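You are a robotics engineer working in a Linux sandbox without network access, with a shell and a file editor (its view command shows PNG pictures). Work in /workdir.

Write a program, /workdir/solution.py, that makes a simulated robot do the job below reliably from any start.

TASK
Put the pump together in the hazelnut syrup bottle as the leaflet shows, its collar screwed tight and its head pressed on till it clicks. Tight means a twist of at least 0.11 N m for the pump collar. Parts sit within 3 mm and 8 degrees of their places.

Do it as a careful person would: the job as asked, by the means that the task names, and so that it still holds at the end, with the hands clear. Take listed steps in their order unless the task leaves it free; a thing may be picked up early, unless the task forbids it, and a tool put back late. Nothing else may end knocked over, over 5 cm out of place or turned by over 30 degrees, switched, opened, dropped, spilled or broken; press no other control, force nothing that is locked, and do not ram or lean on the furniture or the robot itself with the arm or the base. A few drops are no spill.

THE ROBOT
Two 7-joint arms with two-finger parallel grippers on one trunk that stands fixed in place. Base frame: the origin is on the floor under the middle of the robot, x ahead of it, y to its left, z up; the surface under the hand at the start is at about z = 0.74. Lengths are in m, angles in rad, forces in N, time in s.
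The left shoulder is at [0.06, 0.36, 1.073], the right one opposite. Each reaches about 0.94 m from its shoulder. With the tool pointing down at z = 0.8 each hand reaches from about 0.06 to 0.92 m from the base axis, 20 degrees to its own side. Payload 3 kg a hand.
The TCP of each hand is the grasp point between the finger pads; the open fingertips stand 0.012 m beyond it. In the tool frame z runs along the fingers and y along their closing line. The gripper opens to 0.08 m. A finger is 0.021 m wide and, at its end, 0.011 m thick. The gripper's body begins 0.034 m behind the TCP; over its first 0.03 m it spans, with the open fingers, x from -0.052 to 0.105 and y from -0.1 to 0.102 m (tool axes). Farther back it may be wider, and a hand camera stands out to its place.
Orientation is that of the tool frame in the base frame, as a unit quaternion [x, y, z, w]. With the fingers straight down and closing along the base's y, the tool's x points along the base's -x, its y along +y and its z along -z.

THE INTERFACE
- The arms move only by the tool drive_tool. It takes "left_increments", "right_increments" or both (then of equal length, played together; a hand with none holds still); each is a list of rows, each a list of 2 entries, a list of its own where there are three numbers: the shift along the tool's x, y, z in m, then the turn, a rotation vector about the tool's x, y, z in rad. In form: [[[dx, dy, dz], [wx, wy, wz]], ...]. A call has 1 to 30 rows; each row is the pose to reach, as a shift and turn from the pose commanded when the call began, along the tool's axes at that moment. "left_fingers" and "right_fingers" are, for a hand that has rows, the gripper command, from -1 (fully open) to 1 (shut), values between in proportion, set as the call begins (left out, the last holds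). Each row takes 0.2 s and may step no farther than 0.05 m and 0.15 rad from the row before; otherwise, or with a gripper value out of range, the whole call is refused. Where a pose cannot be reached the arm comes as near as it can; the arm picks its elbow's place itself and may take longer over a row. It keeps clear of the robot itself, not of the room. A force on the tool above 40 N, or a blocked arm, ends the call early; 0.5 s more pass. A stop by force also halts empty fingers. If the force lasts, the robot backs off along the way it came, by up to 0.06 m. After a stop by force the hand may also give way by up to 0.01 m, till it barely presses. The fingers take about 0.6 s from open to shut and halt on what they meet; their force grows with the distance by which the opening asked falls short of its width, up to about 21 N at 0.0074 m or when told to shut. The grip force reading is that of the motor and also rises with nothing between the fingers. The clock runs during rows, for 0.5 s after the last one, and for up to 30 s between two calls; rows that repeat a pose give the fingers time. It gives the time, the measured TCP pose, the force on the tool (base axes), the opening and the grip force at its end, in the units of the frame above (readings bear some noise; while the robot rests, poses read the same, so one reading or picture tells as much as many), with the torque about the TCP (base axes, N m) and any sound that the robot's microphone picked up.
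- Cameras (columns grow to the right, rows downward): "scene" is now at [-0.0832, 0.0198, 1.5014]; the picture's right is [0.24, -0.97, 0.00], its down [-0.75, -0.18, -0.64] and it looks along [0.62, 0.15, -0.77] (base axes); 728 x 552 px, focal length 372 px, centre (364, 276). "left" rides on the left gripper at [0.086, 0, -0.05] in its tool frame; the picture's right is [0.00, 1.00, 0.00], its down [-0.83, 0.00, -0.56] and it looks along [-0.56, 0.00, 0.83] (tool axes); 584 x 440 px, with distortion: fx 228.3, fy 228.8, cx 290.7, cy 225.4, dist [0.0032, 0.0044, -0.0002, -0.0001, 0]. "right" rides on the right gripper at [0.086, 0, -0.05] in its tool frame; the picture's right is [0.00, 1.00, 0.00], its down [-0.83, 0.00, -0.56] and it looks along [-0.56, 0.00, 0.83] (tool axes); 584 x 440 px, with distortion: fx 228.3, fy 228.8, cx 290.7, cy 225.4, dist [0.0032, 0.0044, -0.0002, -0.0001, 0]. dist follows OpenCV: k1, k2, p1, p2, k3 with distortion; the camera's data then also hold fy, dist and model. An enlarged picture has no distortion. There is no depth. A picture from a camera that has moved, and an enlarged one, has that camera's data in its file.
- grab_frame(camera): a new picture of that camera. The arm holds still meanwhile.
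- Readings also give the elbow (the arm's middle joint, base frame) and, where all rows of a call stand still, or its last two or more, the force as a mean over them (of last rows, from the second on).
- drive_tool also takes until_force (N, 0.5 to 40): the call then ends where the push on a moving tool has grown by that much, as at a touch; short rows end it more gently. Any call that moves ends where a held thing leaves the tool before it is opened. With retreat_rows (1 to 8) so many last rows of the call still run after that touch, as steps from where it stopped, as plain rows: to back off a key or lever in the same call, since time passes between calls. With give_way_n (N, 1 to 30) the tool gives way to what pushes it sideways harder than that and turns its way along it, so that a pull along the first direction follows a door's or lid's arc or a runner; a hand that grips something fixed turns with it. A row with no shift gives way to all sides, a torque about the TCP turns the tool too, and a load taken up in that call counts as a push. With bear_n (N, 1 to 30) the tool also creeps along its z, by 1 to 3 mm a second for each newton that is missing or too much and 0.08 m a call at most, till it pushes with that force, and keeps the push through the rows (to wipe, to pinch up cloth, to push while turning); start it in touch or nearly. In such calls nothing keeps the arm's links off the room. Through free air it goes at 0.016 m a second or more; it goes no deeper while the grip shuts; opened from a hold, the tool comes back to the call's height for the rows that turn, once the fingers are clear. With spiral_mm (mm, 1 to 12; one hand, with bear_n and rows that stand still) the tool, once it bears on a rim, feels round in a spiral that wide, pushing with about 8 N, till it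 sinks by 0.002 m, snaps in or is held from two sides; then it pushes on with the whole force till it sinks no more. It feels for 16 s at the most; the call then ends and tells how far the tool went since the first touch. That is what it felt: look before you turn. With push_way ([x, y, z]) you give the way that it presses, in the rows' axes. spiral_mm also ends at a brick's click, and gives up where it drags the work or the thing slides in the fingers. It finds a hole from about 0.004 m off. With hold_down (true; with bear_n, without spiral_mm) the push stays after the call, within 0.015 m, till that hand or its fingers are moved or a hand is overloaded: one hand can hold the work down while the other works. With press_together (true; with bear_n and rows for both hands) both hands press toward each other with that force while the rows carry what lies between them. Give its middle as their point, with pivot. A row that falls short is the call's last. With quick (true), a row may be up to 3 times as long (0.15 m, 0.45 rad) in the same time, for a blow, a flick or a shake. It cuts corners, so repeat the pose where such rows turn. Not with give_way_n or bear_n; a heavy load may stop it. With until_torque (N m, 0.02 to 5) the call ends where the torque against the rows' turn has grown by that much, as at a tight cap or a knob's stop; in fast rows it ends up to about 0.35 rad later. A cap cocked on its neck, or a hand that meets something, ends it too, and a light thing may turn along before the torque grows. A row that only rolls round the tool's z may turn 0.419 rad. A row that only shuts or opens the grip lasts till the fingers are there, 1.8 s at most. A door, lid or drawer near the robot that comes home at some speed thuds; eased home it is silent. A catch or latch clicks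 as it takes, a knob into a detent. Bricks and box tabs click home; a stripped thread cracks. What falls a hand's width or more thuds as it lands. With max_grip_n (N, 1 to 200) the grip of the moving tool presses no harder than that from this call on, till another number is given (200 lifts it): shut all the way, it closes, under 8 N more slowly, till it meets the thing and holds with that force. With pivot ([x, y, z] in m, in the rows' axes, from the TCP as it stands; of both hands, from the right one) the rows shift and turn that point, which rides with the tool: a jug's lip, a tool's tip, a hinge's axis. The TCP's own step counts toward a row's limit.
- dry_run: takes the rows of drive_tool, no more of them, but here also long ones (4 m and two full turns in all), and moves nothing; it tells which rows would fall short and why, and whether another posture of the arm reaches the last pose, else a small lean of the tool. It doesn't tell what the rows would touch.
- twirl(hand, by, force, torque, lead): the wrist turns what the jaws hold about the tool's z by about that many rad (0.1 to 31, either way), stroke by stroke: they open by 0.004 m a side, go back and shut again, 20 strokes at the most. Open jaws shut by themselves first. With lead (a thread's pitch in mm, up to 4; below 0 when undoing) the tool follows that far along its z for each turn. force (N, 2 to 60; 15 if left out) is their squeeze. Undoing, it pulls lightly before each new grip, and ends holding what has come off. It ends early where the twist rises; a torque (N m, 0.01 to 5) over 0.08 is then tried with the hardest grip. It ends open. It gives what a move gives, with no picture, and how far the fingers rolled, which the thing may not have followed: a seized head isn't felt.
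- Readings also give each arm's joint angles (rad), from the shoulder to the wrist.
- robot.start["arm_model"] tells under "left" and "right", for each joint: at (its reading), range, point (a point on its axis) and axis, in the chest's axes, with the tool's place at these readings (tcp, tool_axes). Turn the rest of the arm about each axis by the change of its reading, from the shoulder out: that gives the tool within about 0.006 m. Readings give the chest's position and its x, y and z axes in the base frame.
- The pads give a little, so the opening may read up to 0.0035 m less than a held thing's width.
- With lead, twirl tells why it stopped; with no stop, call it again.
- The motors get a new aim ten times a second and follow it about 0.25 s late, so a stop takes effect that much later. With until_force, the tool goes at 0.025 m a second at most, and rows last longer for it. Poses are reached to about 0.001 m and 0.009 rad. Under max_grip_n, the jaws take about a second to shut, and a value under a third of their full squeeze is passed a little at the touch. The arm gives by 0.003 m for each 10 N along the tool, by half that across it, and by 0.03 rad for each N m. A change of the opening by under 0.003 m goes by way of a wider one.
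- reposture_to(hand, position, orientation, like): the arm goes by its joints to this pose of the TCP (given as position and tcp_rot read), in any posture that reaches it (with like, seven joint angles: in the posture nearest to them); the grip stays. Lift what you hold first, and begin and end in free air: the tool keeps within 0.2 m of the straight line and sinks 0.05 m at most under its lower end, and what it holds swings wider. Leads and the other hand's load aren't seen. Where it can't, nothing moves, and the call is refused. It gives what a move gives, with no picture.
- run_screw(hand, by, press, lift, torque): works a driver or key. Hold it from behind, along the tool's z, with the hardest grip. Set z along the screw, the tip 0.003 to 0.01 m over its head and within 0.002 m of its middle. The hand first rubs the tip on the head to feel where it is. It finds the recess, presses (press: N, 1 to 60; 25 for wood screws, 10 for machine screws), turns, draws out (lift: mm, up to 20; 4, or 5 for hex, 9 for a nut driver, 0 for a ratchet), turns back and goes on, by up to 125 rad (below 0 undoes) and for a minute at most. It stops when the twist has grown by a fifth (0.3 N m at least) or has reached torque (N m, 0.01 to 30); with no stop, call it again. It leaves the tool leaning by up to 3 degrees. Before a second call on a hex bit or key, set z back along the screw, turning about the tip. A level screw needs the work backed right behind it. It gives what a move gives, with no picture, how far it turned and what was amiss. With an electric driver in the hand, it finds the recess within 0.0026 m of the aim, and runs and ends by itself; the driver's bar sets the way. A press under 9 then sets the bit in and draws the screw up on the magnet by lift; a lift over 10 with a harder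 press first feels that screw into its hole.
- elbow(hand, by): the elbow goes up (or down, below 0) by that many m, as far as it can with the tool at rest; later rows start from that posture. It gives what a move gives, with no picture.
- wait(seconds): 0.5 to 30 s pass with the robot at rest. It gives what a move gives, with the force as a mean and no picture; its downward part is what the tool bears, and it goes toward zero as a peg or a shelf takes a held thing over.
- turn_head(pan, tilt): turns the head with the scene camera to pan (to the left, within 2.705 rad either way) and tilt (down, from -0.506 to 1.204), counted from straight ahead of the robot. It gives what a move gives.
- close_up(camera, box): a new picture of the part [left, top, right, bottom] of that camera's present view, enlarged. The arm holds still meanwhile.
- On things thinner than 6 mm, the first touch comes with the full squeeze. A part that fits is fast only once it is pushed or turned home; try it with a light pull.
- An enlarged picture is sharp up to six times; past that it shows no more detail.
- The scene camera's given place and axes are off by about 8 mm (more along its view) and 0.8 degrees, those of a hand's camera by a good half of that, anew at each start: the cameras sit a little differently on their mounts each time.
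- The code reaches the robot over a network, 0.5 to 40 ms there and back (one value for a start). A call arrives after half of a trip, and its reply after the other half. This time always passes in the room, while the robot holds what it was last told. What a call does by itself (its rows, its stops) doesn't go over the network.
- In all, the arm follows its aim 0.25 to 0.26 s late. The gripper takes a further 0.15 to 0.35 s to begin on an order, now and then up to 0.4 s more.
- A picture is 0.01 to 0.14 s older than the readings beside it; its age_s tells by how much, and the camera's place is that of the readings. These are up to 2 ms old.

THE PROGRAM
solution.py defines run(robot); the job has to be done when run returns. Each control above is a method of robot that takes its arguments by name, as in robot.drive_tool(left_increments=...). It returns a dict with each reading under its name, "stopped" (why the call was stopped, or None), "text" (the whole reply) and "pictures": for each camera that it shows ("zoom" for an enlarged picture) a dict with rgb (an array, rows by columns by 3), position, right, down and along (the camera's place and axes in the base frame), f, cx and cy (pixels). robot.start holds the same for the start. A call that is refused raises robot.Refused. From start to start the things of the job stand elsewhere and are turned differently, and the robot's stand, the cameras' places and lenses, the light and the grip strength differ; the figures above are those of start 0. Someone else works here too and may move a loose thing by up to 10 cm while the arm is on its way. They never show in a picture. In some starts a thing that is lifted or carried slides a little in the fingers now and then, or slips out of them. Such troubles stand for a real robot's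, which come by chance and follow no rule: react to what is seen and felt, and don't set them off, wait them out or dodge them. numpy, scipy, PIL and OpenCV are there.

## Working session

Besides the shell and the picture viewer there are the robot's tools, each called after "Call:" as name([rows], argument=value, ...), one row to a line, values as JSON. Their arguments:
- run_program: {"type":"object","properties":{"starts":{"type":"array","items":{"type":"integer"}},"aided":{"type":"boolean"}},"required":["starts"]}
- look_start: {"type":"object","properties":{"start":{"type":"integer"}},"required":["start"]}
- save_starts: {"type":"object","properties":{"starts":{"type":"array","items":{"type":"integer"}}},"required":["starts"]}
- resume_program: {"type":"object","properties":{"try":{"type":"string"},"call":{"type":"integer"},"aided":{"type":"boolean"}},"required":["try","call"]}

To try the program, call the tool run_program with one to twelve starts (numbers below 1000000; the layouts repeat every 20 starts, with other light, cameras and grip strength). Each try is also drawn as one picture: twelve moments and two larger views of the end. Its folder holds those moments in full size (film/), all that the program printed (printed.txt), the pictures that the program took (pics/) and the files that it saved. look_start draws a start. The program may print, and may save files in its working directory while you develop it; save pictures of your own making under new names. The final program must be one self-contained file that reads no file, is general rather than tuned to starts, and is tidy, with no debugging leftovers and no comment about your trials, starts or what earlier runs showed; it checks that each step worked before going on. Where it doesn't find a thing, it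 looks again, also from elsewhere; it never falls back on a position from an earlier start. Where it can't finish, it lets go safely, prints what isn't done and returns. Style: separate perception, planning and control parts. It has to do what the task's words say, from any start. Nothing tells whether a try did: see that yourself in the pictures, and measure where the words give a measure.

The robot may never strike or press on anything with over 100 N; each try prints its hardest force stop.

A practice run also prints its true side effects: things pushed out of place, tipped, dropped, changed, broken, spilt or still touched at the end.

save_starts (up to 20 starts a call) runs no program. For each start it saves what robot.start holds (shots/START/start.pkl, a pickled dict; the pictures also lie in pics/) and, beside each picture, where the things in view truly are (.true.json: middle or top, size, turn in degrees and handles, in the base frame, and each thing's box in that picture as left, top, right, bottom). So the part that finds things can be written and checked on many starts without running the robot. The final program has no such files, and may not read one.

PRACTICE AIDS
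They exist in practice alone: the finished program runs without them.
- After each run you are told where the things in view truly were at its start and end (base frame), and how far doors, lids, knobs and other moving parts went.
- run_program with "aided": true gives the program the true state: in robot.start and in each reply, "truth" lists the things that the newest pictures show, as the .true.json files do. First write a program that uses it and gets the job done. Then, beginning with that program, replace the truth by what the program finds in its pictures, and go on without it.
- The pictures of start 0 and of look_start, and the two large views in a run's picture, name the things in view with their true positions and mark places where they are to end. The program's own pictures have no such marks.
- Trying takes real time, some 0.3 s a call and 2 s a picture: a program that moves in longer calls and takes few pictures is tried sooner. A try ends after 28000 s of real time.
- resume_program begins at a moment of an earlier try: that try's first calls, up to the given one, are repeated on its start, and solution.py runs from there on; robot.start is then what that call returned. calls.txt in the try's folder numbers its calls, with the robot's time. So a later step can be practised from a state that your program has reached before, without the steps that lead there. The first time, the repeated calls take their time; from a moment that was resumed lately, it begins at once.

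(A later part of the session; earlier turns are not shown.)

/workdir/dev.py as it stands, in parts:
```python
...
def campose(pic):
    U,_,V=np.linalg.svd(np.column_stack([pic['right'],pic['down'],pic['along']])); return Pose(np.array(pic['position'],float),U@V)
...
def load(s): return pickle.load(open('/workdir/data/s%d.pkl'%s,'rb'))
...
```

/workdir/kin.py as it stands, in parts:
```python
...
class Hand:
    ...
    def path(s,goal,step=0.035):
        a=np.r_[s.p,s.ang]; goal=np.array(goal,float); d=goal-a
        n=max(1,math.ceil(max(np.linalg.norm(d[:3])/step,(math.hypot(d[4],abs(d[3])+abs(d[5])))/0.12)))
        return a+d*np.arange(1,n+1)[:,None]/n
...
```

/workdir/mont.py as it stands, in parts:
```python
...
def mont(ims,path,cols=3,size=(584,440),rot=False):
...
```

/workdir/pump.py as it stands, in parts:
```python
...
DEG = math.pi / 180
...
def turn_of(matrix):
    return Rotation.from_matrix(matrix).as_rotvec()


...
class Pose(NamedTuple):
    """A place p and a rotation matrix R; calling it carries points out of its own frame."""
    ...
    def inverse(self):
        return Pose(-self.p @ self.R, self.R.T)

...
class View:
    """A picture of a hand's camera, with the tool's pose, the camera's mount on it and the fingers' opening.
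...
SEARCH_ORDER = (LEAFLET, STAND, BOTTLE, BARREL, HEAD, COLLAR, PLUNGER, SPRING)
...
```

```bash
cd /workdir; cut -c1-200 runs/018_start24/printed.txt | grep -v "identify\|track drying" | head -150
```

```text
Done: find the things
  [42 t=17 real=81] choose_grasp ['barrel']
     -> left p [530.16 108.15 901.8 ] yaw 0 lean 0 open 37
    [48] track barrel su 0.71 vi 0.84 moved [-0.93  0.05  0.46] err [-1.65  0.29  0.55] tilt 1.7/0 true [0.53, 0.108, 0.825]
    [51] track barrel su 0.77 vi 0.84 moved [0.18 0.01 0.33] err [-1.74  0.39  0.89] tilt 1.5/0 true [0.53, 0.108, 0.825]
  [60 t=56 real=115] insert ['left']
    [62] hold barrel su 0.77 vi 0.82 moved [-2.07 -0.2  -1.56] pitch -1.9 w 19.4 err [-2.28 -0.28  2.37] tilt 1.7/1 true [0.457, -0.156, 0.988]
    [63] track bottle su 0.75 vi 1.00 moved [ 0.36  0.02 -0.02] err [-1.09 -0.23  0.73] tilt 0.1/0 true [0.455, -0.155, 0.812]
      [70] stopped: stopped in row 3 (left hand): the force on the tool changed by as much as was asked; the commanded pose now lies on the row's line, as far along as th
   short 5.888300512285283 [-0.7  0.5 -0.3]
Could not put in the barrel yet: the barrel stops 6 mm short of its place
  [70 t=72 real=145] recover []
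    [78] track bottle su 0.72 vi 1.00 moved [ 0.25 -0.11 -0.13] err [-0.77 -0.24  0.62] tilt 0.2/0 true [0.455, -0.155, 0.812]
    [79] track head su 0.79 vi 1.00 moved [-0.82  0.58 -0.09] err [-1.29  0.54 -0.63] tilt 0.6/0 true [0.621, 0.049, 0.753]
    [80] track collar su 0.65 vi 1.00 moved [-0.32  0.47  0.11] err [-0.51 -0.89  0.8 ] tilt 1.3/0 true [0.334, -0.096, 0.756]
    [81] track plunger su 0.96 vi 1.00 moved [-1.05 -0.82  0.02] err [-0.92 -0.18  0.03] tilt 0.2/0 true [0.325, 0.026, 0.767]
    [82] track spring su 0.64 vi 1.00 moved [-1.   0.9 -0. ] err [-0.54  0.27  0.01] tilt 0.3/0 true [0.483, 0.008, 0.758]
  [82 t=82 real=178] insert ['left']
    [85] hold barrel su 0.78 vi 0.88 moved [0.53 0.34 6.58] pitch 0.2 w 19.2 err [-2.59  0.39  2.41] tilt 0.1/1 true [0.457, -0.153, 0.981]
    [86] track bottle su 0.68 vi 0.96 moved [-0.22 -0.29 -0.03] err [-1.32 -0.55  0.72] tilt 0.1/0 true [0.455, -0.155, 0.812]
      [95] stopped: stopped in row 5 (left hand): the force on the tool changed by as much as was asked; the commanded pose now lies on the row's line, as far along as th
   short 3.312653735899729 [-0.4  0.7  0.5]
  [98 t=107 real=226] confirm_seat ['barrel']
    [102] track bottle su 0.64 vi 1.00 moved [ 0.27  0.33 -0.05] err [-1.13 -0.28  0.7 ] tilt 0.1/0 true [0.455, -0.155, 0.812]
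    [103] track barrel su 0.82 vi 0.54 moved [-0.7  -0.74  2.26] err [-1.15  0.08  2.26] tilt 0.2/0 true [0.454, -0.156, 0.824]
Done: put in the barrel
  [103 t=110 real=233] choose_grasp ['spring']
     -> right p [483.48   7.41 773.34] yaw 30 lean 0 open 31
Could not put in the spring yet: the bottle has been moved
  [107 t=123 real=249] recover []
    [117] track bottle su 0.69 vi 0.79 moved [-1.03  1.28  0.01] err [-1.84  0.85  0.76] tilt 0.4/0 true [0.455, -0.155, 0.812]
    [118] track head su 0.75 vi 1.00 moved [-0.95  0.33 -0.09] err [-1.42  0.27 -0.62] tilt 0.6/0 true [0.621, 0.049, 0.753]
    [119] track collar su 0.64 vi 1.00 moved [-0.49  0.24  0.09] err [-0.68 -1.09  0.78] tilt 1.3/0 true [0.334, -0.096, 0.756]
    [120] track plunger su 0.94 vi 1.00 moved [-1.18 -1.06  0.03] err [-1.04 -0.41  0.04] tilt 0.2/0 true [0.325, 0.026, 0.767]
    [121] track spring su 0.61 vi 1.00 moved [-1.48  0.85 -0.  ] err [-1.01  0.23  0.01] tilt 0.4/0 true [0.483, 0.008, 0.758]
  [121 t=133 real=274] choose_grasp ['spring']
     -> right p [483.48   7.41 773.34] yaw 30 lean 0 open 31
Could not put in the spring yet: the bottle has been moved
  [124 t=142 real=286] recover []
    [132] track bottle su 0.64 vi 0.81 moved [-1.45  2.43  0.  ] err [-2.46  1.95  0.75] tilt 0.3/0 true [0.455, -0.155, 0.812]
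    [133] track head su 0.78 vi 1.00 moved [-1.27  0.8  -0.1 ] err [-1.69  0.68 -0.67] tilt 0.7/0 true [0.621, 0.049, 0.753]
    [134] track collar su 0.69 vi 1.00 moved [-0.72  1.28  0.12] err [-0.98 -0.12  0.81] tilt 1.1/0 true [0.334, -0.096, 0.756]
    [135] track plunger su 0.95 vi 1.00 moved [-1.31 -0.4   0.03] err [-1.2   0.2   0.04] tilt 0.2/0 true [0.325, 0.026, 0.767]
    [136] track spring su 0.62 vi 1.00 moved [-0.92  0.87 -0.01] err [-0.46  0.25  0.  ] tilt 0.4/0 true [0.483, 0.008, 0.758]
  [136 t=150 real=307] choose_grasp ['spring']
     -> right p [483.48   7.41 773.34] yaw 30 lean 0 open 31
Could not put in the spring yet: the bottle has been moved
  [139 t=161 real=318] recover []
    [147] track bottle su 0.67 vi 0.81 moved [-1.12  2.15  0.  ] err [-2.12  1.74  0.75] tilt 0.2/0 true [0.455, -0.155, 0.812]
    [148] track head su 0.75 vi 1.00 moved [-1.15  0.69 -0.09] err [-1.59  0.5  -0.6 ] tilt 0.5/0 true [0.621, 0.049, 0.753]
    [149] track collar su 0.63 vi 1.00 moved [-0.48  0.93  0.11] err [-0.7  -0.44  0.8 ] tilt 1.2/0 true [0.334, -0.096, 0.756]
    [150] track plunger su 0.96 vi 1.00 moved [-1.21 -0.66  0.02] err [-1.09 -0.04  0.03] tilt 0.2/0 true [0.325, 0.026, 0.767]
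    [151] track spring su 0.59 vi 1.00 moved [-1.79  1.38 -0.  ] err [-1.33  0.73  0.01] tilt 0.3/0 true [0.483, 0.008, 0.758]
  [151 t=168 real=339] choose_grasp ['spring']
     -> right p [483.48   7.41 773.34] yaw 30 lean 0 open 31
Could not put in the spring yet: the bottle has been moved
  [154 t=178 real=349] recover []
    [162] track bottle su 0.69 vi 0.81 moved [-2.    2.99 -0.  ] err [-2.95  2.67  0.75] tilt 0.2/0 true [0.455, -0.155, 0.812]
    [163] track head su 0.75 vi 1.00 moved [-2.06  1.48 -0.09] err [-2.52  1.4  -0.62] tilt 0.6/0 true [0.621, 0.049, 0.753]
    [164] track collar su 0.70 vi 1.00 moved [-1.05  1.91  0.12] err [-1.27  0.51  0.81] tilt 1.2/0 true [0.334, -0.096, 0.756]
    [165] track plunger su 0.96 vi 1.00 moved [-1.74  0.07  0.02] err [-1.6   0.69  0.03] tilt 0.2/0 true [0.325, 0.026, 0.767]
    [166] track spring su 0.60 vi 1.00 moved [-1.47  1.49 -0.  ] err [-1.08  0.87  0.  ] tilt 0.5/0 true [0.483, 0.008, 0.758]
  [166 t=186 real=371] choose_grasp ['spring']
     -> right p [483.48   7.41 773.34] yaw 30 lean 0 open 31
Could not put in the spring yet: the bottle has been moved
  [169 t=196 real=381] recover []
    [177] track bottle su 0.68 vi 0.81 moved [-2.29  2.98 -0.  ] err [-3.22  2.6   0.75] tilt 0.3/0 true [0.455, -0.155, 0.812]
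    [178] track head su 0.74 vi 1.00 moved [-2.34  1.43 -0.1 ] err [-2.78  1.31 -0.66] tilt 0.7/0 true [0.621, 0.049, 0.753]
    [179] track collar su 0.67 vi 1.00 moved [-1.39  1.76  0.11] err [-1.59  0.38  0.8 ] tilt 1.2/0 true [0.334, -0.096, 0.756]
    [180] track plunger su 0.95 vi 1.00 moved [-2.08  0.08  0.03] err [-1.93  0.66  0.04] tilt 0.3/0 true [0.325, 0.026, 0.767]
    [181] track spring su 0.61 vi 1.00 moved [-1.94  1.53 -0.  ] err [-1.5   0.91  0.01] tilt 0.4/0 true [0.483, 0.008, 0.758]
  [181 t=203 real=405] choose_grasp ['spring']
     -> right p [483.48   7.41 773.34] yaw 30 lean 0 open 31
    [188] track spring su 0.66 vi 1.00 moved [-0.26  1.01 -0.02] err [ 0.31  0.39 -0.01] tilt 0.6/0 true [0.483, 0.008, 0.758]
    [191] track spring su 0.54 vi 1.00 moved [ 0.33  0.14 -0.02] err [ 0.7   0.43 -0.02] tilt 0.6/0 true [0.483, 0.008, 0.758]
  [200 t=233 real=442] insert ['right']
    [202] hold spring su 0.53 vi 0.96 moved [ 1.3   0.14 -1.25] pitch 0.0 w 14.3 err [-0.32 -0.63  1.6 ] tilt 0.4/1 true [0.451, -0.155, 0.946]
    [203] track bottle su 0.74 vi 0.75 moved [ 0.22 -0.79  0.  ] err [-1.01 -0.97  0.75] tilt 0.0/0 true [0.455, -0.155, 0.812]
    [204] track barrel su 0.67 vi 0.54 moved [3.61 1.53 0.17] err [1.86 0.21 0.16] tilt 0.9/0 true [0.454, -0.156, 0.824]
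      [210] stopped: stopped in row 3 (right hand): the force on the tool changed by as much as was asked; the commanded pose now lies on the row's line, as far along as t
   rim [ 0.34 -0.31  1.16]
   short 0.9524004276381115 [-0.5  0.3  0.3]
  [220 t=252 real=482] confirm_seat ['spring']
Done: put in the spring
  [225 t=256 real=488] choose_grasp ['plunger']
     -> right p [325.08  26.71 786.82] yaw 0 lean 0 open 26
    [230] track plunger su 0.94 vi 1.00 moved [-0.07 -0.87  0.09] err [ 0.01 -0.18  0.1 ] tilt 0.1/0 true [0.325, 0.026, 0.767]
    [233] track plunger su 0.98 vi 1.00 moved [0.28 0.21 0.25] err [0.33 0.01 0.35] tilt 0.2/0 true [0.325, 0.026, 0.767]
  [244 t=277 real=517] insert ['right']
    [246] hold plunger su 0.96 vi 0.72 moved [ 0.52 -0.03 -0.28] pitch 0.8 w 8.7 err [ 0.49 -0.11  0.92] tilt 1.0/1 true [0.455, -0.156, 0.951]
    [247] track bottle su 0.71 vi 0.78 moved [ 0.03  0.64 -0.05] err [-1.05 -0.38  0.7 ] tilt 0.1/0 true [0.455, -0.155, 0.812]
    [248] track barrel su 0.68 vi 0.54 moved [ 2.47 -0.12  0.23] err [ 1.44 -0.01  0.37] tilt 1.6/0 true [0.456, -0.155, 0.824]
      [256] stopped: stopped in row 7 (right hand): the force on the tool changed by as much as was asked; the commanded pose now lies on the row's line, as far along as t
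   short 0.6186042035152273 [-0.8 -0.3  0.9]
  [259 t=292 real=545] confirm_seat ['plunger']
    [263] track bottle su 0.73 vi 0.79 moved [-0.19 -0.1  -0.05] err [-1.14 -0.47  0.7 ] tilt 0.0/0 true [0.455, -0.155, 0.812]
    [264] track plunger su 0.87 vi 0.51 moved [ 0.49 -0.79 -0.19] err [ 0.28 -0.08 -0.2 ] tilt 2.0/0 true [0.455, -0.156, 0.906]
Done: put in the plunger
  [264 t=295 real=552] choose_grasp ['collar']
     -> right p [334.05 -97.31 774.97] yaw 0 lean -15 open 45
    [269] track collar su 0.68 vi 1.00 moved [0.32 0.94 0.11] err [ 0.06 -0.43  0.8 ] tilt 1.0/0 true [0.334, -0.096, 0.756]
    [272] track collar su 0.70 vi 1.00 moved [0.63 0.42 0.28] err [ 0.74 -0.14  1.08] tilt 1.3/0 true [0.334, -0.096, 0.756]
  [283 t=320 real=584] insert ['right']
    [285] hold collar su 0.91 vi 0.76 moved [ 0.9  -0.05 -0.82] pitch -1.5 w 27.7 err [-0.56  0.06  1.97] tilt 1.4/1 true [0.457, -0.155, 0.978]
    [286] track bottle su 0.70 vi 0.78 moved [ 0.35 -0.08 -0.04] err [-0.85 -0.52  0.71] tilt 0.1/0 true [0.455, -0.155, 0.812]
    [287] track plunger su 0.86 vi 0.42 moved [-2.64  0.2   0.04] err [-1.24 -0.11 -0.02] tilt 3.6/0 true [0.455, -0.156, 0.906]
      [295] stopped: stopped in row 7 (right hand): the force on the tool changed by as much as was asked; the commanded pose now lies on the row's line, as far along as t
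   short 2.0199558918491123 [-1.1  0.  -0.8]
  [298 t=336 real=614] confirm_seat ['collar']
    [302] track bottle su 0.58 vi 0.80 moved [-0.57 -0.47 -0.05] err [-0.47 -0.09  0.7 ] tilt 0.1/0 true [0.454, -0.156, 0.812]
    [303] track collar su 0.93 vi 0.90 moved [-0.87 -0.2   2.33] err [-1.44 -0.16  2.83] tilt 0.7/0 true [0.454, -0.156, 0.896]
Done: put on the collar
  [303 t=340 real=620] screw_down []
    [306] track bottle su 0.98 vi 0.55 moved [ 0.31 -0.04 -0.07] err [-0.11 -0.1   0.68] tilt 0.1/0 true [0.454, -0.156, 0.812]
   turn 8 0.3 9.999999999999897 [-2.  -1.4  9.8] [-0.03  0.06 -0.03] None
   stroke 0 False 9.899999999999908
    [317] track bottle su 0.69 vi 0.58 moved [-0.25  0.37  0.02] err [-0.24  0.3   0.77] tilt 0.0/0 true [0.454, -0.156, 0.812]
   turn 15 0.3 7.299999999999973 [-3.2 -2.1 18.7] [-0.04  0.03  0.02] None
   stroke 1 False 7.499999999999951
    [331] track bottle su 0.59 vi 0.60 moved [-0.33  0.5  -0.04] err [0.47 0.81 0.71] tilt 0.1/0 true [0.453, -0.156, 0.812]
   turn 16 0.3 5.599999999999938 [-2.5  0.2 19.7] [-0.1   0.08  0.02] None
   stroke 2 False 5.099999999999882
    [344] track bottle su 0.77 vi 0.60 moved [-1.17  1.17 -0.02] err [ 0.26 -0.01  0.73] tilt 0.0/0 true [0.452, -0.154, 0.812]
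   turn 17 0.3 6.099999999999994 [-3.6  1.9 21.6] [ 0.01  0.11 -0.01] None
   stroke 3 False 6.599999999999939
    [358] track bottle su 0.77 vi 0.60 moved [ 0.74 -1.09 -0.02] err [0.04 0.89 0.73] tilt 0.1/0 true [0.453, -0.156, 0.812]
Could not screw the collar tight yet: the right hand fell short
  [361 t=398 real=737] recover []
    [373] track bottle su 0.68 vi 0.66 moved [-2.75  2.64 -0.04] err [-2.3   3.11  0.7 ] tilt 0.5/0 true [0.453, -0.156, 0.812]
    [374] track head su 0.72 vi 1.00 moved [-1.87  1.67 -0.11] err [-2.28  1.52 -0.69] tilt 0.8/0 true [0.621, 0.049, 0.753]
  [374 t=411 real=762] screw_down []
    [378] track bottle su 0.86 vi 0.56 moved [-0.5  -1.16 -0.11] err [-0.63 -0.33  0.64] tilt 0.1/0 true [0.453, -0.156, 0.812]
   turn 8 0.3 10.499999999999954 [-3.3 -0.3 10.5] [-0.12  0.11  0.01] None
   stroke 0 False 10.399999999999853
    [392] track bottle su 0.66 vi 0.60 moved [ 0.05  0.96 -0.09] err [-0.56  0.79  0.66] tilt 0.1/0 true [0.453, -0.156, 0.812]
   turn 15 0.3 8.399999999999963 [-3.8 -1.4 19.1] [ 0.01  0.09 -0.02] None
   stroke 1 False 8.799999999999919
    [406] track bottle su 0.67 vi 0.60 moved [ 0.04 -0.03 -0.04] err [-0.4  -0.34  0.71] tilt 0.1/0 true [0.453, -0.155, 0.812]
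   turn 16 0.3 7.399999999999962 [-3.1 -1.1 20.4] [-0.07  0.    0.01] None
   stroke 2 False 7.699999999999929
    [420] track bottle su 0.81 vi 0.60 moved [0.32 0.04 0.02] err [-0.08 -0.27  0.77] tilt 0.1/0 true [0.453, -0.155, 0.812]
   turn 17 0.3 5.799999999999916 [-1.1  3.9 17.9] [0.13 0.07 0.04] None
   stroke 3 False 5.999999999999894
    [434] track bottle su 0.78 vi 0.59 moved [ 0.6  -1.75 -0.04] err [0.53 0.03 0.71] tilt 0.1/0 true [0.453, -0.157, 0.812]
   turn 17 0.3 6.199999999999983 [-2.2  3.5 22.8] [ 0.08 -0.01 -0.02] None
   stroke 4 False 6.899999999999906
    [448] track bottle su 0.76 vi 0.59 moved [ 0.71 -1.92 -0.03] err [0.24 0.07 0.72] tilt 0.1/0 true [0.454, -0.159, 0.812]
Could not screw the collar tight yet: the right hand fell short
  [450 t=489 real=918] recover []
    [462] track bottle su 0.68 vi 0.66 moved [-2.01  2.57 -0.05] err [-1.45  2.09  0.7 ] tilt 0.5/0 true [0.454, -0.159, 0.812]
```

View /workdir/runs/018_start23/film.png

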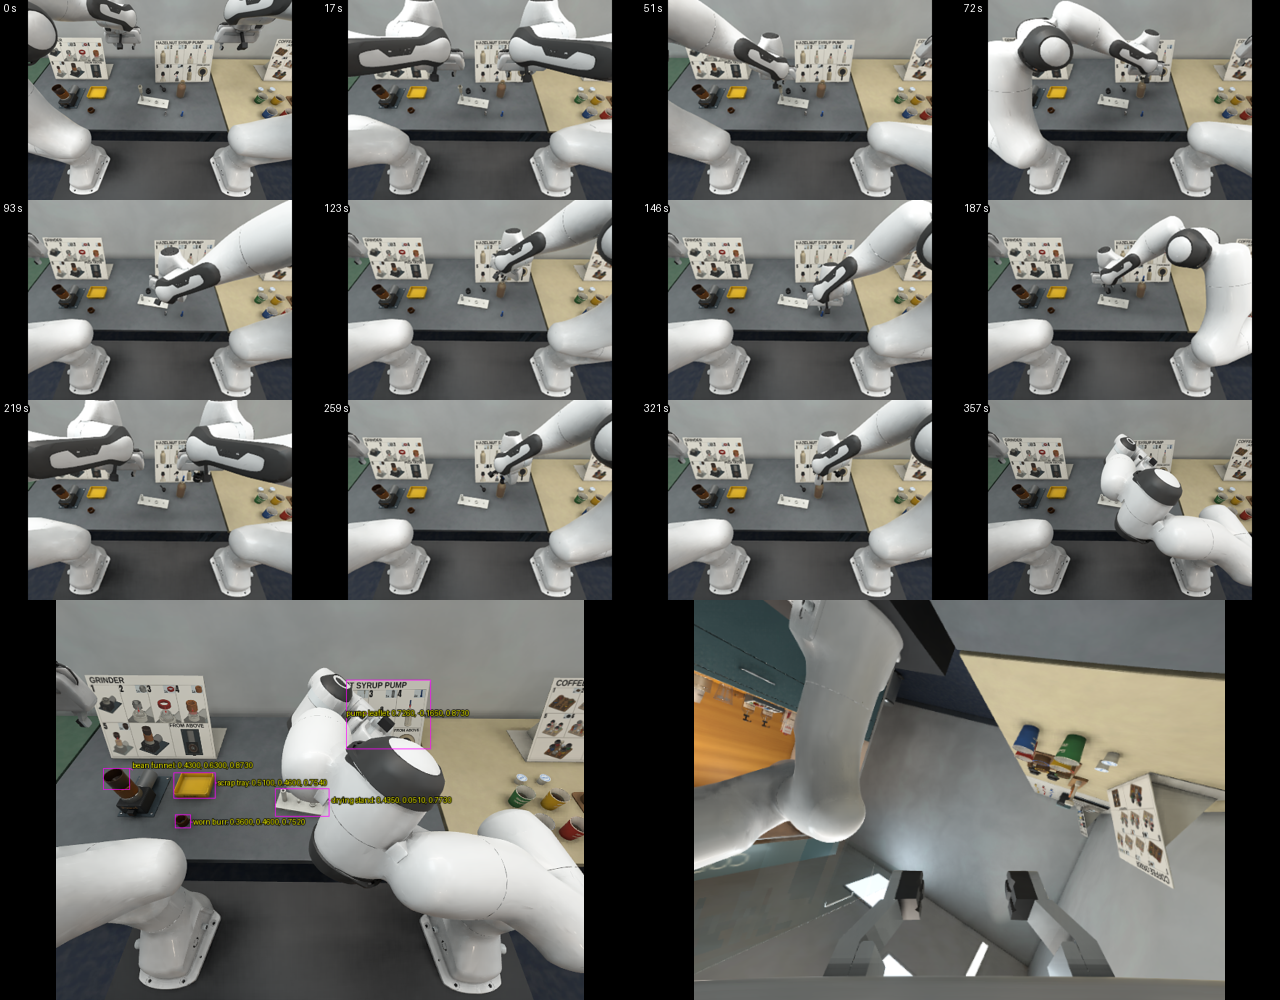

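```bash
cd /workdir; ls runs/018_start23 | head -80 | tr '\n' ' '; echo; sed -n '216,250p;315,330p' runs/018_start23/calls.txt | cut -c1-260; cat mont.py
```

```text
calls.txt dbg_0025_stand.jpg dbg_0026_stand.jpg dbg_0044_barrel.jpg dbg_0047_barrel.jpg dbg_0060_hold.jpg dbg_0061_bottle.jpg dbg_0076_bottle.jpg dbg_0077_barrel.jpg dbg_0084_spring.jpg dbg_0087_spring.jpg dbg_0100_hold.jpg dbg_0101_bottle.jpg dbg_0102_barrel.jpg dbg_0123_plunger.jpg dbg_0126_plunger.jpg dbg_0139_hold.jpg dbg_0140_bottle.jpg dbg_0141_barrel.jpg dbg_0156_bottle.jpg dbg_0157_plunger.jpg dbg_0162_collar.jpg dbg_0165_collar.jpg dbg_0176_hold.jpg dbg_0177_bottle.jpg dbg_0178_plunger.jpg dbg_0193_stand.jpg dbg_0194_bottle.jpg dbg_0195_head.jpg dbg_0198_hold.jpg dbg_0199_bottle.jpg dbg_0200_plunger.jpg dbg_0215_bottle.jpg dbg_0216_collar.jpg dbg_0219_bottle.jpg dbg_0233_bottle.jpg dbg_0247_bottle.jpg dbg_0260_bottle.jpg dbg_0271_stand.jpg dbg_0272_bottle.jpg dbg_0273_bottle.jpg dbg_0278_head.jpg dbg_0282_bottle.jpg dbg_0294_bottle.jpg dbg_0308_bottle.jpg dbg_0319_bottle.jpg film film.png looks.pkl pics printed.txt solution.py 
216 242.4 s close_up
217 243.7 s drive_tool
218 246.4 s drive_tool
219 246.4 s close_up
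220 249.4 s drive_tool
221 250.2 s drive_tool
222 250.9 s drive_tool
223 251.6 s drive_tool
224 252.3 s drive_tool
225 254.1 s drive_tool
226 254.9 s drive_tool
227 256.0 s drive_tool
228 258.2 s drive_tool
229 259.5 s drive_tool
230 260.4 s drive_tool
231 261.1 s drive_tool
232 261.8 s drive_tool
233 261.9 s close_up
234 263.0 s drive_tool
235 263.7 s drive_tool
236 264.4 s drive_tool
237 265.2 s drive_tool
238 265.9 s drive_tool
239 267.5 s drive_tool
240 268.2 s drive_tool
241 269.4 s drive_tool
242 270.3 s drive_tool
243 271.6 s drive_tool
244 272.7 s drive_tool
245 273.4 s drive_tool
246 275.0 s drive_tool
247 275.0 s close_up
248 276.1 s drive_tool
249 276.9 s drive_tool
250 277.6 s drive_tool
315 347.8 s drive_tool
316 348.9 s drive_tool
317 349.6 s drive_tool
318 350.5 s drive_tool
319 350.5 s close_up
320 352.2 s drive_tool
321 352.9 s drive_tool
322 353.8 s drive_tool
323 356.4 s reposture_to
324 357.3 s drive_tool
from PIL import Image
import numpy as np
def mont(ims,path,cols=3,size=(584,440),rot=False):
    rows=(len(ims)+cols-1)//cols
    W=Image.new('RGB',(size[0]*cols,size[1]*rows))
    for i,im in enumerate(ims):
        if isinstance(im,dict): im=im['rgb']
        if isinstance(im,str): im=Image.open(im)
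        elif isinstance(im,np.ndarray): im=Image.fromarray(im)
        im=im.convert('RGB').resize(size)
        if rot: im=im.rotate(180)
        W.paste(im,((i%cols)*size[0],(i//cols)*size[1]))
    W.save(path)
```

```bash
cd /workdir; ls runs/018_start24/pics | head -30 | tr '\n' ' '; cat runs/018_start24/pics/$(ls runs/018_start24/pics | grep zoom.json | tail -1); cat > lk.py <<'E'
from dev import *
def looks(run):
    out=[]
    with open('/workdir/runs/%s/looks.pkl'%run,'rb') as f:
        while True:
            try: out.append(pickle.load(f))
            except EOFError: return out
def mkview(v):
    w=View.__new__(View); w.rgb=cv2.imdecode(v['rgb'],1); w.whole=None
    for k in ('size','focal','centre','distortion','opening'): setattr(w,k,v[k])
    w.tool=Pose(*v['tool']); w.camera=Pose(*v['camera']); return w
THINGS={t.name:t for t in SEARCH_ORDER}
E
python3 - <<'E'
from lk import *
import os
L=looks('018_start24')
js=sorted(glob.glob('runs/018_start24/pics/*zoom.json'))
print(len(js),len(L), js[:5])
for kind,n,v,a,T in L[:70]:
    if kind!='track': continue
    f=[j for j in js if int(os.path.basename(j).split('_')[0])==n]
    if not f: continue
    pic=json.load(open(f[0])); 
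    if 'position' not in pic: print(pic); break
    tool=Pose(*v['tool']); m=tool.inverse()@campose(pic)
    print(n,a[0],(m.p*1000).round(1))
E
```

```text
000_left.json 000_left.png 000_right.json 000_right.png 000_scene.json 000_scene.png 006_zoom.json 006_zoom.png 007_zoom.json 007_zoom.png 010_zoom.json 010_zoom.png 011_zoom.json 011_zoom.png 012_left.json 012_left.png 016_zoom.json 016_zoom.png 017_zoom.json 017_zoom.png 020_zoom.json 020_zoom.png 021_zoom.json 021_zoom.png 022_right.json 022_right.png 026_left.json 026_left.png 027_right.json 027_right.png {"position": [0.4253, -0.2263, 1.0107], "right": [-0.9622, 0.2721, -0.0068], "down": [0.2213, 0.7964, 0.5628], "along": [0.1585, 0.5401, -0.8266], "f": 803.6, "cx": 287.2, "cy": 340.1, "age_s": 0.041}145 112 ['runs/018_start24/pics/006_zoom.json', 'runs/018_start24/pics/007_zoom.json', 'runs/018_start24/pics/010_zoom.json', 'runs/018_start24/pics/011_zoom.json', 'runs/018_start24/pics/016_zoom.json']
117 bottle [ -13.9 -325.4   99.9]
118 head [ -13.9 -325.4   99.9]
134 collar [ 79.6   1.8 -50.7]
135 plunger [ 79.6   1.8 -50.7]
136 spring [ 79.6   1.8 -50.7]
151 spring [ 87.3  -1.5 -51. ]
187 drying stand [ 108.6  253.4 -205.5]
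188 spring [ 108.6  253.4 -205.5]
203 bottle [  62.5  374.1 -178.1]
204 barrel [  62.5  374.1 -178.1]
230 plunger [ -46.1 -212.2  -79.1]
263 bottle [217.1 183.  100.7]
```

```bash
cd /workdir; python3 -c "
from mont import mont
r='runs/018_start23/dbg_'
mont([r+x+'.jpg' for x in ['0047_barrel','0060_hold','0077_barrel','0102_barrel','0178_plunger','0216_collar']],'pics/m.png',3,(660,497))"
```

```text
(no output)
```

View /workdir/pics/m.png

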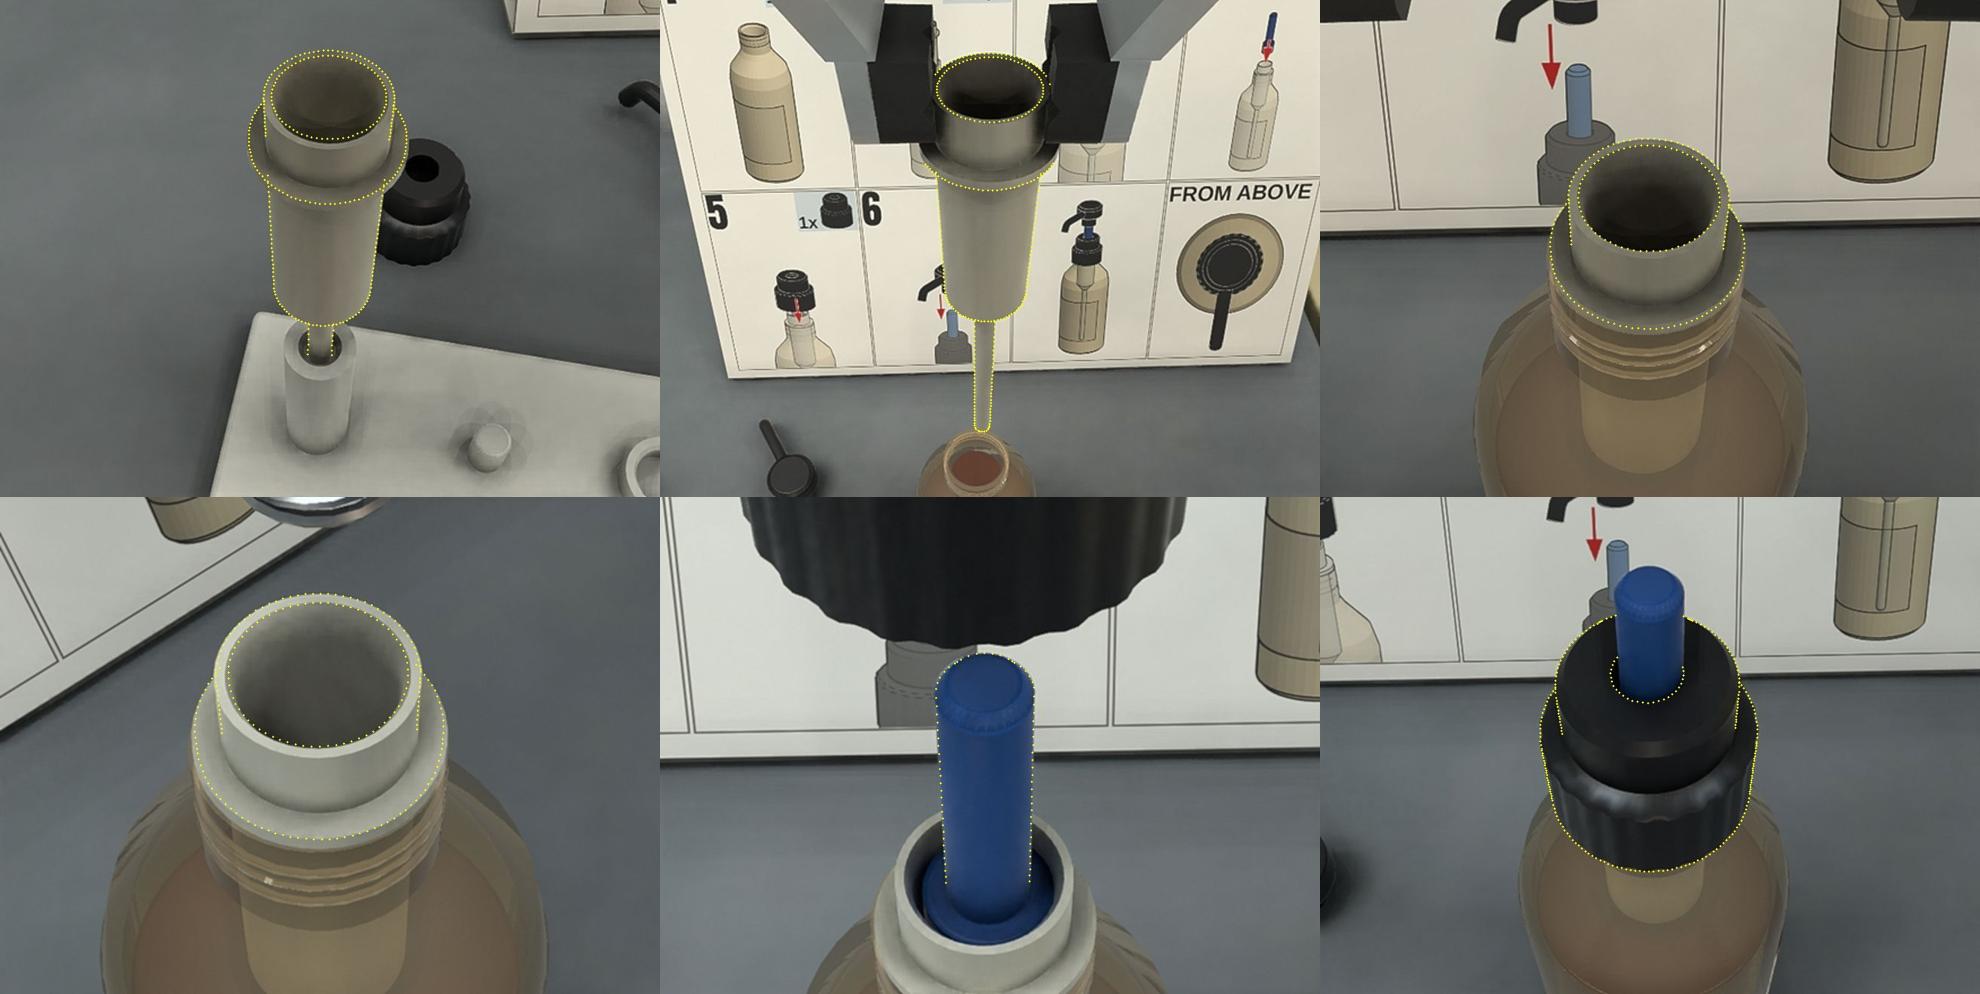

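```bash
cd /workdir; python3 - <<'E'
from lk import *
import os
L=looks('018_start24')
js=[(j,json.load(open(j))) for j in sorted(glob.glob('runs/018_start24/pics/*zoom.json'))]
for kind,n,v,a,T in L[:112]:
    if kind!='track': continue
    c=[(j,p) for j,p in js if abs(p['f']-v['focal'][0])<0.11 and abs(p['cx']-0.4-v['centre'][0])<0.11 and abs(p['cy']-0.4-v['centre'][1])<0.11]
    if not c: continue
    tool=Pose(*v['tool']); j,pic=min(c,key=lambda e:abs(int(os.path.basename(e[0])[:3])-n)); m=tool.inverse()@campose(pic)
    print(n,os.path.basename(j),a[0],(m.p*1000).round(1),(turn_of(m.R@CAM_R.T)/DEG).round(2))
d=load(24); print({k:v for k,v in d['start'].items() if k.startswith('left')})
E
ls runs/018_start24/pics | grep "_right.png\|_left.png" | tr '\n' ' '
```

```text
25 028_zoom.json drying stand [ 85.9  -0.3 -50.9] [ 0.01 -0.03  0.02]
26 029_zoom.json drying stand [ 86.6  -0.2 -50.9] [ 0.07 -0.02  0.01]
48 054_zoom.json barrel [ 85.4  -0.2 -51. ] [ 0.03 -0.03  0.02]
51 057_zoom.json barrel [ 85.5  -0.4 -51. ] [ 0.04 -0.04  0.04]
63 071_zoom.json bottle [ 85.3  -0.6 -50.9] [ 0.01 -0.03  0.  ]
77 088_zoom.json drying stand [ 85.5  -0.3 -51.3] [ 0.02 -0.06  0.08]
78 089_zoom.json bottle [ 85.5  -0.3 -51.3] [ 0.02 -0.06  0.08]
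79 090_zoom.json head [ 85.4  -0.3 -51.3] [ 0.02 -0.06  0.08]
80 091_zoom.json collar [ 85.4  -0.3 -51.3] [ 0.02 -0.06  0.08]
81 092_zoom.json plunger [ 85.4  -0.3 -51.3] [ 0.02 -0.06  0.08]
82 093_zoom.json spring [ 85.4  -0.3 -51.3] [ 0.02 -0.06  0.08]
86 098_zoom.json bottle [ 85.3  -0.1 -51.3] [ 0.02 -0.07 -0.03]
102 117_zoom.json bottle [ 85.3   0.2 -51.3] [ 0.07 -0.07  0.08]
103 118_zoom.json barrel [ 85.3   0.2 -51.3] [ 0.08 -0.06  0.08]
116 134_zoom.json drying stand [ 85.3   0.  -50.9] [ 0.05 -0.08  0.08]
117 135_zoom.json bottle [ 85.3   0.  -50.9] [ 0.05 -0.08  0.08]
118 136_zoom.json head [ 85.3   0.  -50.9] [ 0.04 -0.08  0.08]
119 137_zoom.json collar [ 85.3   0.  -50.9] [ 0.05 -0.08  0.08]
120 138_zoom.json plunger [ 85.3   0.  -50.9] [ 0.04 -0.08  0.08]
121 139_zoom.json spring [ 85.3   0.  -50.9] [ 0.05 -0.08  0.08]
131 151_zoom.json drying stand [ 85.3   0.1 -51. ] [ 0.1  -0.01  0.04]
132 152_zoom.json bottle [ 85.2   0.2 -51.1] [ 0.15 -0.04  0.06]
133 153_zoom.json head [ 85.2   0.2 -51.1] [ 0.15 -0.04  0.06]
134 154_zoom.json collar [ 85.1   0.2 -51.1] [ 0.15 -0.04  0.06]
135 155_zoom.json plunger [ 85.2   0.2 -51.1] [ 0.15 -0.04  0.06]
136 156_zoom.json spring [ 85.1   0.2 -51.1] [ 0.15 -0.04  0.07]
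146 167_zoom.json drying stand [ 85.8  -0.  -51.2] [ 0.08 -0.03  0.06]
147 168_zoom.json bottle [ 85.6   0.2 -51.3] [ 0.12 -0.05  0.08]
148 170_zoom.json head [ 85.5   0.2 -51.3] [ 0.12 -0.05  0.08]
149 171_zoom.json collar [ 85.5   0.2 -51.3] [ 0.12 -0.05  0.08]
150 172_zoom.json plunger [ 85.5   0.2 -51.3] [ 0.12 -0.05  0.09]
151 173_zoom.json spring [ 85.5   0.2 -51.3] [ 0.12 -0.05  0.09]
161 184_zoom.json drying stand [ 85.5  -0.3 -51. ] [ 0.11 -0.12  0.06]
162 185_zoom.json bottle [ 85.3  -0.1 -51.1] [ 0.17 -0.14  0.08]
163 186_zoom.json head [ 85.3  -0.2 -51.1] [ 0.17 -0.14  0.08]
164 187_zoom.json collar [ 85.3  -0.2 -51.1] [ 0.17 -0.14  0.08]
165 188_zoom.json plunger [ 85.3  -0.2 -51.1] [ 0.17 -0.14  0.08]
166 189_zoom.json spring [ 85.3  -0.2 -51.1] [ 0.17 -0.14  0.08]
176 201_zoom.json drying stand [ 85.3  -0.1 -50.9] [ 0.14 -0.11  0.05]
177 202_zoom.json bottle [ 85.    0.  -51.1] [ 0.18 -0.13  0.06]
178 203_zoom.json head [ 85.    0.  -51.1] [ 0.18 -0.13  0.06]
179 204_zoom.json collar [ 85.    0.  -51.1] [ 0.18 -0.13  0.06]
180 205_zoom.json plunger [ 85.    0.  -51.1] [ 0.18 -0.13  0.06]
181 206_zoom.json spring [ 85.    0.  -51.1] [ 0.18 -0.13  0.06]
187 213_zoom.json drying stand [ 86.1   0.3 -50.2] [ 0.11 -0.07  0.13]
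188 214_zoom.json spring [ 86.1   0.3 -50.2] [ 0.11 -0.07  0.14]
191 218_zoom.json spring [ 86.3   0.4 -50.6] [0.18 0.   0.05]
203 231_zoom.json bottle [ 86.1   0.4 -50.3] [ 0.04 -0.09  0.04]
204 232_zoom.json barrel [ 86.1   0.4 -50.3] [ 0.04 -0.09  0.04]
230 259_zoom.json plunger [ 86.4   0.2 -50.6] [ 0.07 -0.01  0.04]
233 263_zoom.json plunger [ 86.3   0.1 -50.8] [ 0.07 -0.01  0.06]
247 278_zoom.json bottle [ 85.9   0.2 -50.7] [0.06 0.03 0.01]
248 279_zoom.json barrel [ 86.    0.3 -50.7] [0.05 0.04 0.03]
263 295_zoom.json bottle [ 86.3   0.2 -50.6] [ 0.05 -0.04  0.07]
264 296_zoom.json plunger [ 86.3   0.2 -50.6] [ 0.05 -0.03  0.07]
269 301_zoom.json collar [ 86.2   0.2 -50.5] [ 0.05 -0.04  0.1 ]
272 305_zoom.json collar [ 86.5  -0.1 -50.6] [ 0.06 -0.03  0.1 ]
286 319_zoom.json bottle [ 86.6   0.2 -50.5] [ 0.01 -0.08  0.03]
287 320_zoom.json plunger [ 86.7   0.3 -50.6] [ 0.   -0.07  0.03]
302 336_zoom.json bottle [ 86.2   0.4 -50.8] [0.11 0.02 0.02]
303 337_zoom.json collar [ 86.2   0.4 -50.8] [0.11 0.02 0.02]
306 341_zoom.json bottle [ 86.3  -0.2 -50.4] [0.06 0.06 0.  ]
317 352_zoom.json bottle [ 86.1   0.  -50.4] [ 0.   -0.05  0.03]
331 367_zoom.json bottle [ 86.1  -0.2 -50.7] [-0.1  -0.09  0.01]
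344 381_zoom.json bottle [ 86.2  -0.  -50.5] [-0.05 -0.06  0.06]
358 395_zoom.json bottle [ 86.7  -0.2 -50.5] [-0.1  -0.11  0.11]
372 410_zoom.json drying stand [ 85.7  -0.1 -51.1] [ 0.09 -0.12  0.09]
373 411_zoom.json bottle [ 85.4  -0.2 -51.2] [ 0.15 -0.13  0.09]
374 412_zoom.json head [ 85.4  -0.2 -51.2] [ 0.15 -0.13  0.1 ]
378 416_zoom.json bottle [ 85.9  -0.3 -50.5] [ 0.06  0.06 -0.02]
392 431_zoom.json bottle [ 86.2   0.1 -50.9] [ 0.02 -0.07  0.08]
406 446_zoom.json bottle [ 86.4  -0.2 -50.6] [-0.04 -0.05  0.03]
420 460_zoom.json bottle [ 86.1  -0.3 -50.6] [-0.04 -0.02  0.06]
434 475_zoom.json bottle [ 86.    0.1 -50.9] [0.05 0.   0.11]
448 489_zoom.json bottle [ 86.3  -0.2 -50.6] [-0.07  0.02  0.01]
461 503_zoom.json drying stand [ 85.7   0.4 -50.9] [ 0.13 -0.04  0.03]
462 504_zoom.json bottle [ 85.6   0.5 -51. ] [ 0.18 -0.06  0.06]
463 505_zoom.json head [ 85.6   0.5 -51. ] [ 0.18 -0.06  0.06]
467 509_zoom.json bottle [ 86.    0.5 -50.5] [0.14 0.02 0.04]
481 523_zoom.json bottle [ 86.1  -0.1 -50.7] [-0.04 -0.08  0.04]
493 536_zoom.json bottle [ 86.3  -0.2 -50.6] [-0.08 -0.02  0.08]
508 551_zoom.json bottle [ 86.2   0.2 -50.6] [-0.    0.02  0.14]
519 563_zoom.json drying stand [ 86.1   0.1 -51.3] [ 0.07 -0.1   0.13]
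520 564_zoom.json bottle [ 85.8   0.2 -51.4] [ 0.15 -0.1   0.14]
521 565_zoom.json bottle [ 86.4   0.3 -50.4] [ 0.02 -0.03  0.02]
530 574_zoom.json head [ 85.8   0.2 -51.4] [ 0.14 -0.1   0.14]
534 578_zoom.json bottle [ 86.2  -0.1 -50.6] [-0.05  0.02  0.04]
548 593_zoom.json bottle [ 86.6  -0.1 -50.5] [-0.02 -0.11  0.07]
560 605_zoom.json bottle [ 86.6  -0.1 -50.3] [-0.09 -0.08  0.01]
571 616_zoom.json bottle [ 86.1   0.2 -50.5] [-0.08 -0.02  0.13]
585 631_zoom.json bottle [ 86.2  -0.2 -50.4] [-0.08  0.    0.01]
597 643_zoom.json drying stand [ 85.7   0.3 -51.3] [0.12 0.01 0.1 ]
598 644_zoom.json bottle [ 85.5   0.4 -51.4] [ 0.19 -0.01  0.13]
599 645_zoom.json head [ 85.5   0.4 -51.4] [ 0.18 -0.01  0.12]
603 649_zoom.json bottle [ 86.2   0.2 -50.6] [0.07 0.01 0.09]
617 664_zoom.json bottle [ 86.3  -0.2 -50.5] [ 0.07 -0.05 -0.01]
631 678_zoom.json bottle [ 86.5  -0.1 -50.3] [-0.   -0.11  0.08]
642 690_zoom.json bottle [ 86.3  -0.1 -50.6] [-0.07  0.03  0.1 ]
656 704_zoom.json bottle [ 86.1   0.1 -50.8] [-0.    0.07  0.13]
671 719_zoom.json drying stand [ 85.6   0.2 -51.2] [ 0.08 -0.05 -0.02]
672 720_zoom.json bottle [ 85.8  -0.3 -51.1] [ 0.16 -0.07 -0.02]
673 721_zoom.json head [ 85.7  -0.3 -51.1] [ 0.16 -0.07 -0.02]
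677 726_zoom.json bottle [ 86.1   0.4 -50.8] [0.03 0.1  0.06]
704 753_zoom.json drying stand [ 85.5   0.2 -51.2] [ 0.19 -0.03  0.07]
705 754_zoom.json bottle [ 85.3   0.4 -51.3] [ 0.26 -0.07  0.07]
706 755_zoom.json head [ 85.3   0.4 -51.3] [ 0.26 -0.07  0.07]
710 760_zoom.json bottle [ 86.1   0.2 -50.4] [0.07 0.01 0.1 ]
{'left_position': [0.5979, 0.107, 1.0476], 'left_tcp_rot': [0.0, 1.0, 0.0, 0.0], 'left_ft_force': [0.2, -0.9, 0.0], 'left_ft_torque': [0.03, 0.0, 0.0], 'left_width': 0.0801, 'left_gripper_force': 0.1, 'left_joint angles': [0.349, 0.161, 0.094, 1.927, -0.017, 1.056, 0.452], 'left_elbow': [0.1834, 0.3089, 1.3719]}
000_left.png 000_right.png 012_left.png 022_right.png 026_left.png 027_right.png 050_left.png 086_left.png 087_right.png 123_right.png 132_left.png 133_right.png 143_right.png 149_left.png 150_right.png 160_right.png 165_left.png 166_right.png 177_right.png 182_left.png 183_right.png 193_right.png 199_left.png 200_right.png 210_right.png 256_right.png 298_right.png 408_left.png 409_right.png 501_left.png 502_right.png 561_left.png 562_right.png 641_left.png 642_right.png 717_left.png 718_right.png 751_left.png 752_right.png 
```

View /workdir/runs/018_start24/pics/123_right.png

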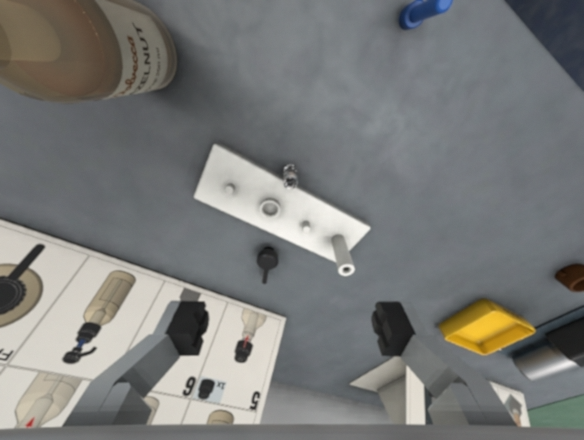

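```bash
cd /workdir; python3 -c "
from mont import mont
import glob
f=sorted(glob.glob('runs/018_start23/film/*'));print(f)
mont(f[-4:],'pics/m.png',2,(728,552))"; cat tab.py | head -30
```

```text
['runs/018_start23/film/00_0s.png', 'runs/018_start23/film/01_17s.png', 'runs/018_start23/film/02_51s.png', 'runs/018_start23/film/03_72s.png', 'runs/018_start23/film/04_93s.png', 'runs/018_start23/film/05_123s.png', 'runs/018_start23/film/06_146s.png', 'runs/018_start23/film/07_187s.png', 'runs/018_start23/film/08_219s.png', 'runs/018_start23/film/09_259s.png', 'runs/018_start23/film/10_321s.png', 'runs/018_start23/film/11_357s.png']
import json,pickle,sys
for s in range(20):
    T={}
    for c in ['scene','left','right']:
        for t in json.load(open(f'shots/{s}/pics/000_{c}.true.json'))['things']: T[t['name']]=t
    d=pickle.load(open(f'shots/{s}/start.pkl','rb'))
    print('---',s,d['left_position'],d['right_position'],d['chest position'],d['head pan, tilt'])
    for n,t in T.items():
        if 'cup' in n: continue
        print('  %-22s'%n,t['centre'],t['size'],t['yaw'],t['tilt'],t['foot_top_z'], {k:v for k,v in t.items() if k not in('name','centre','size','yaw','tilt','foot_top_z','box')} or '')
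```

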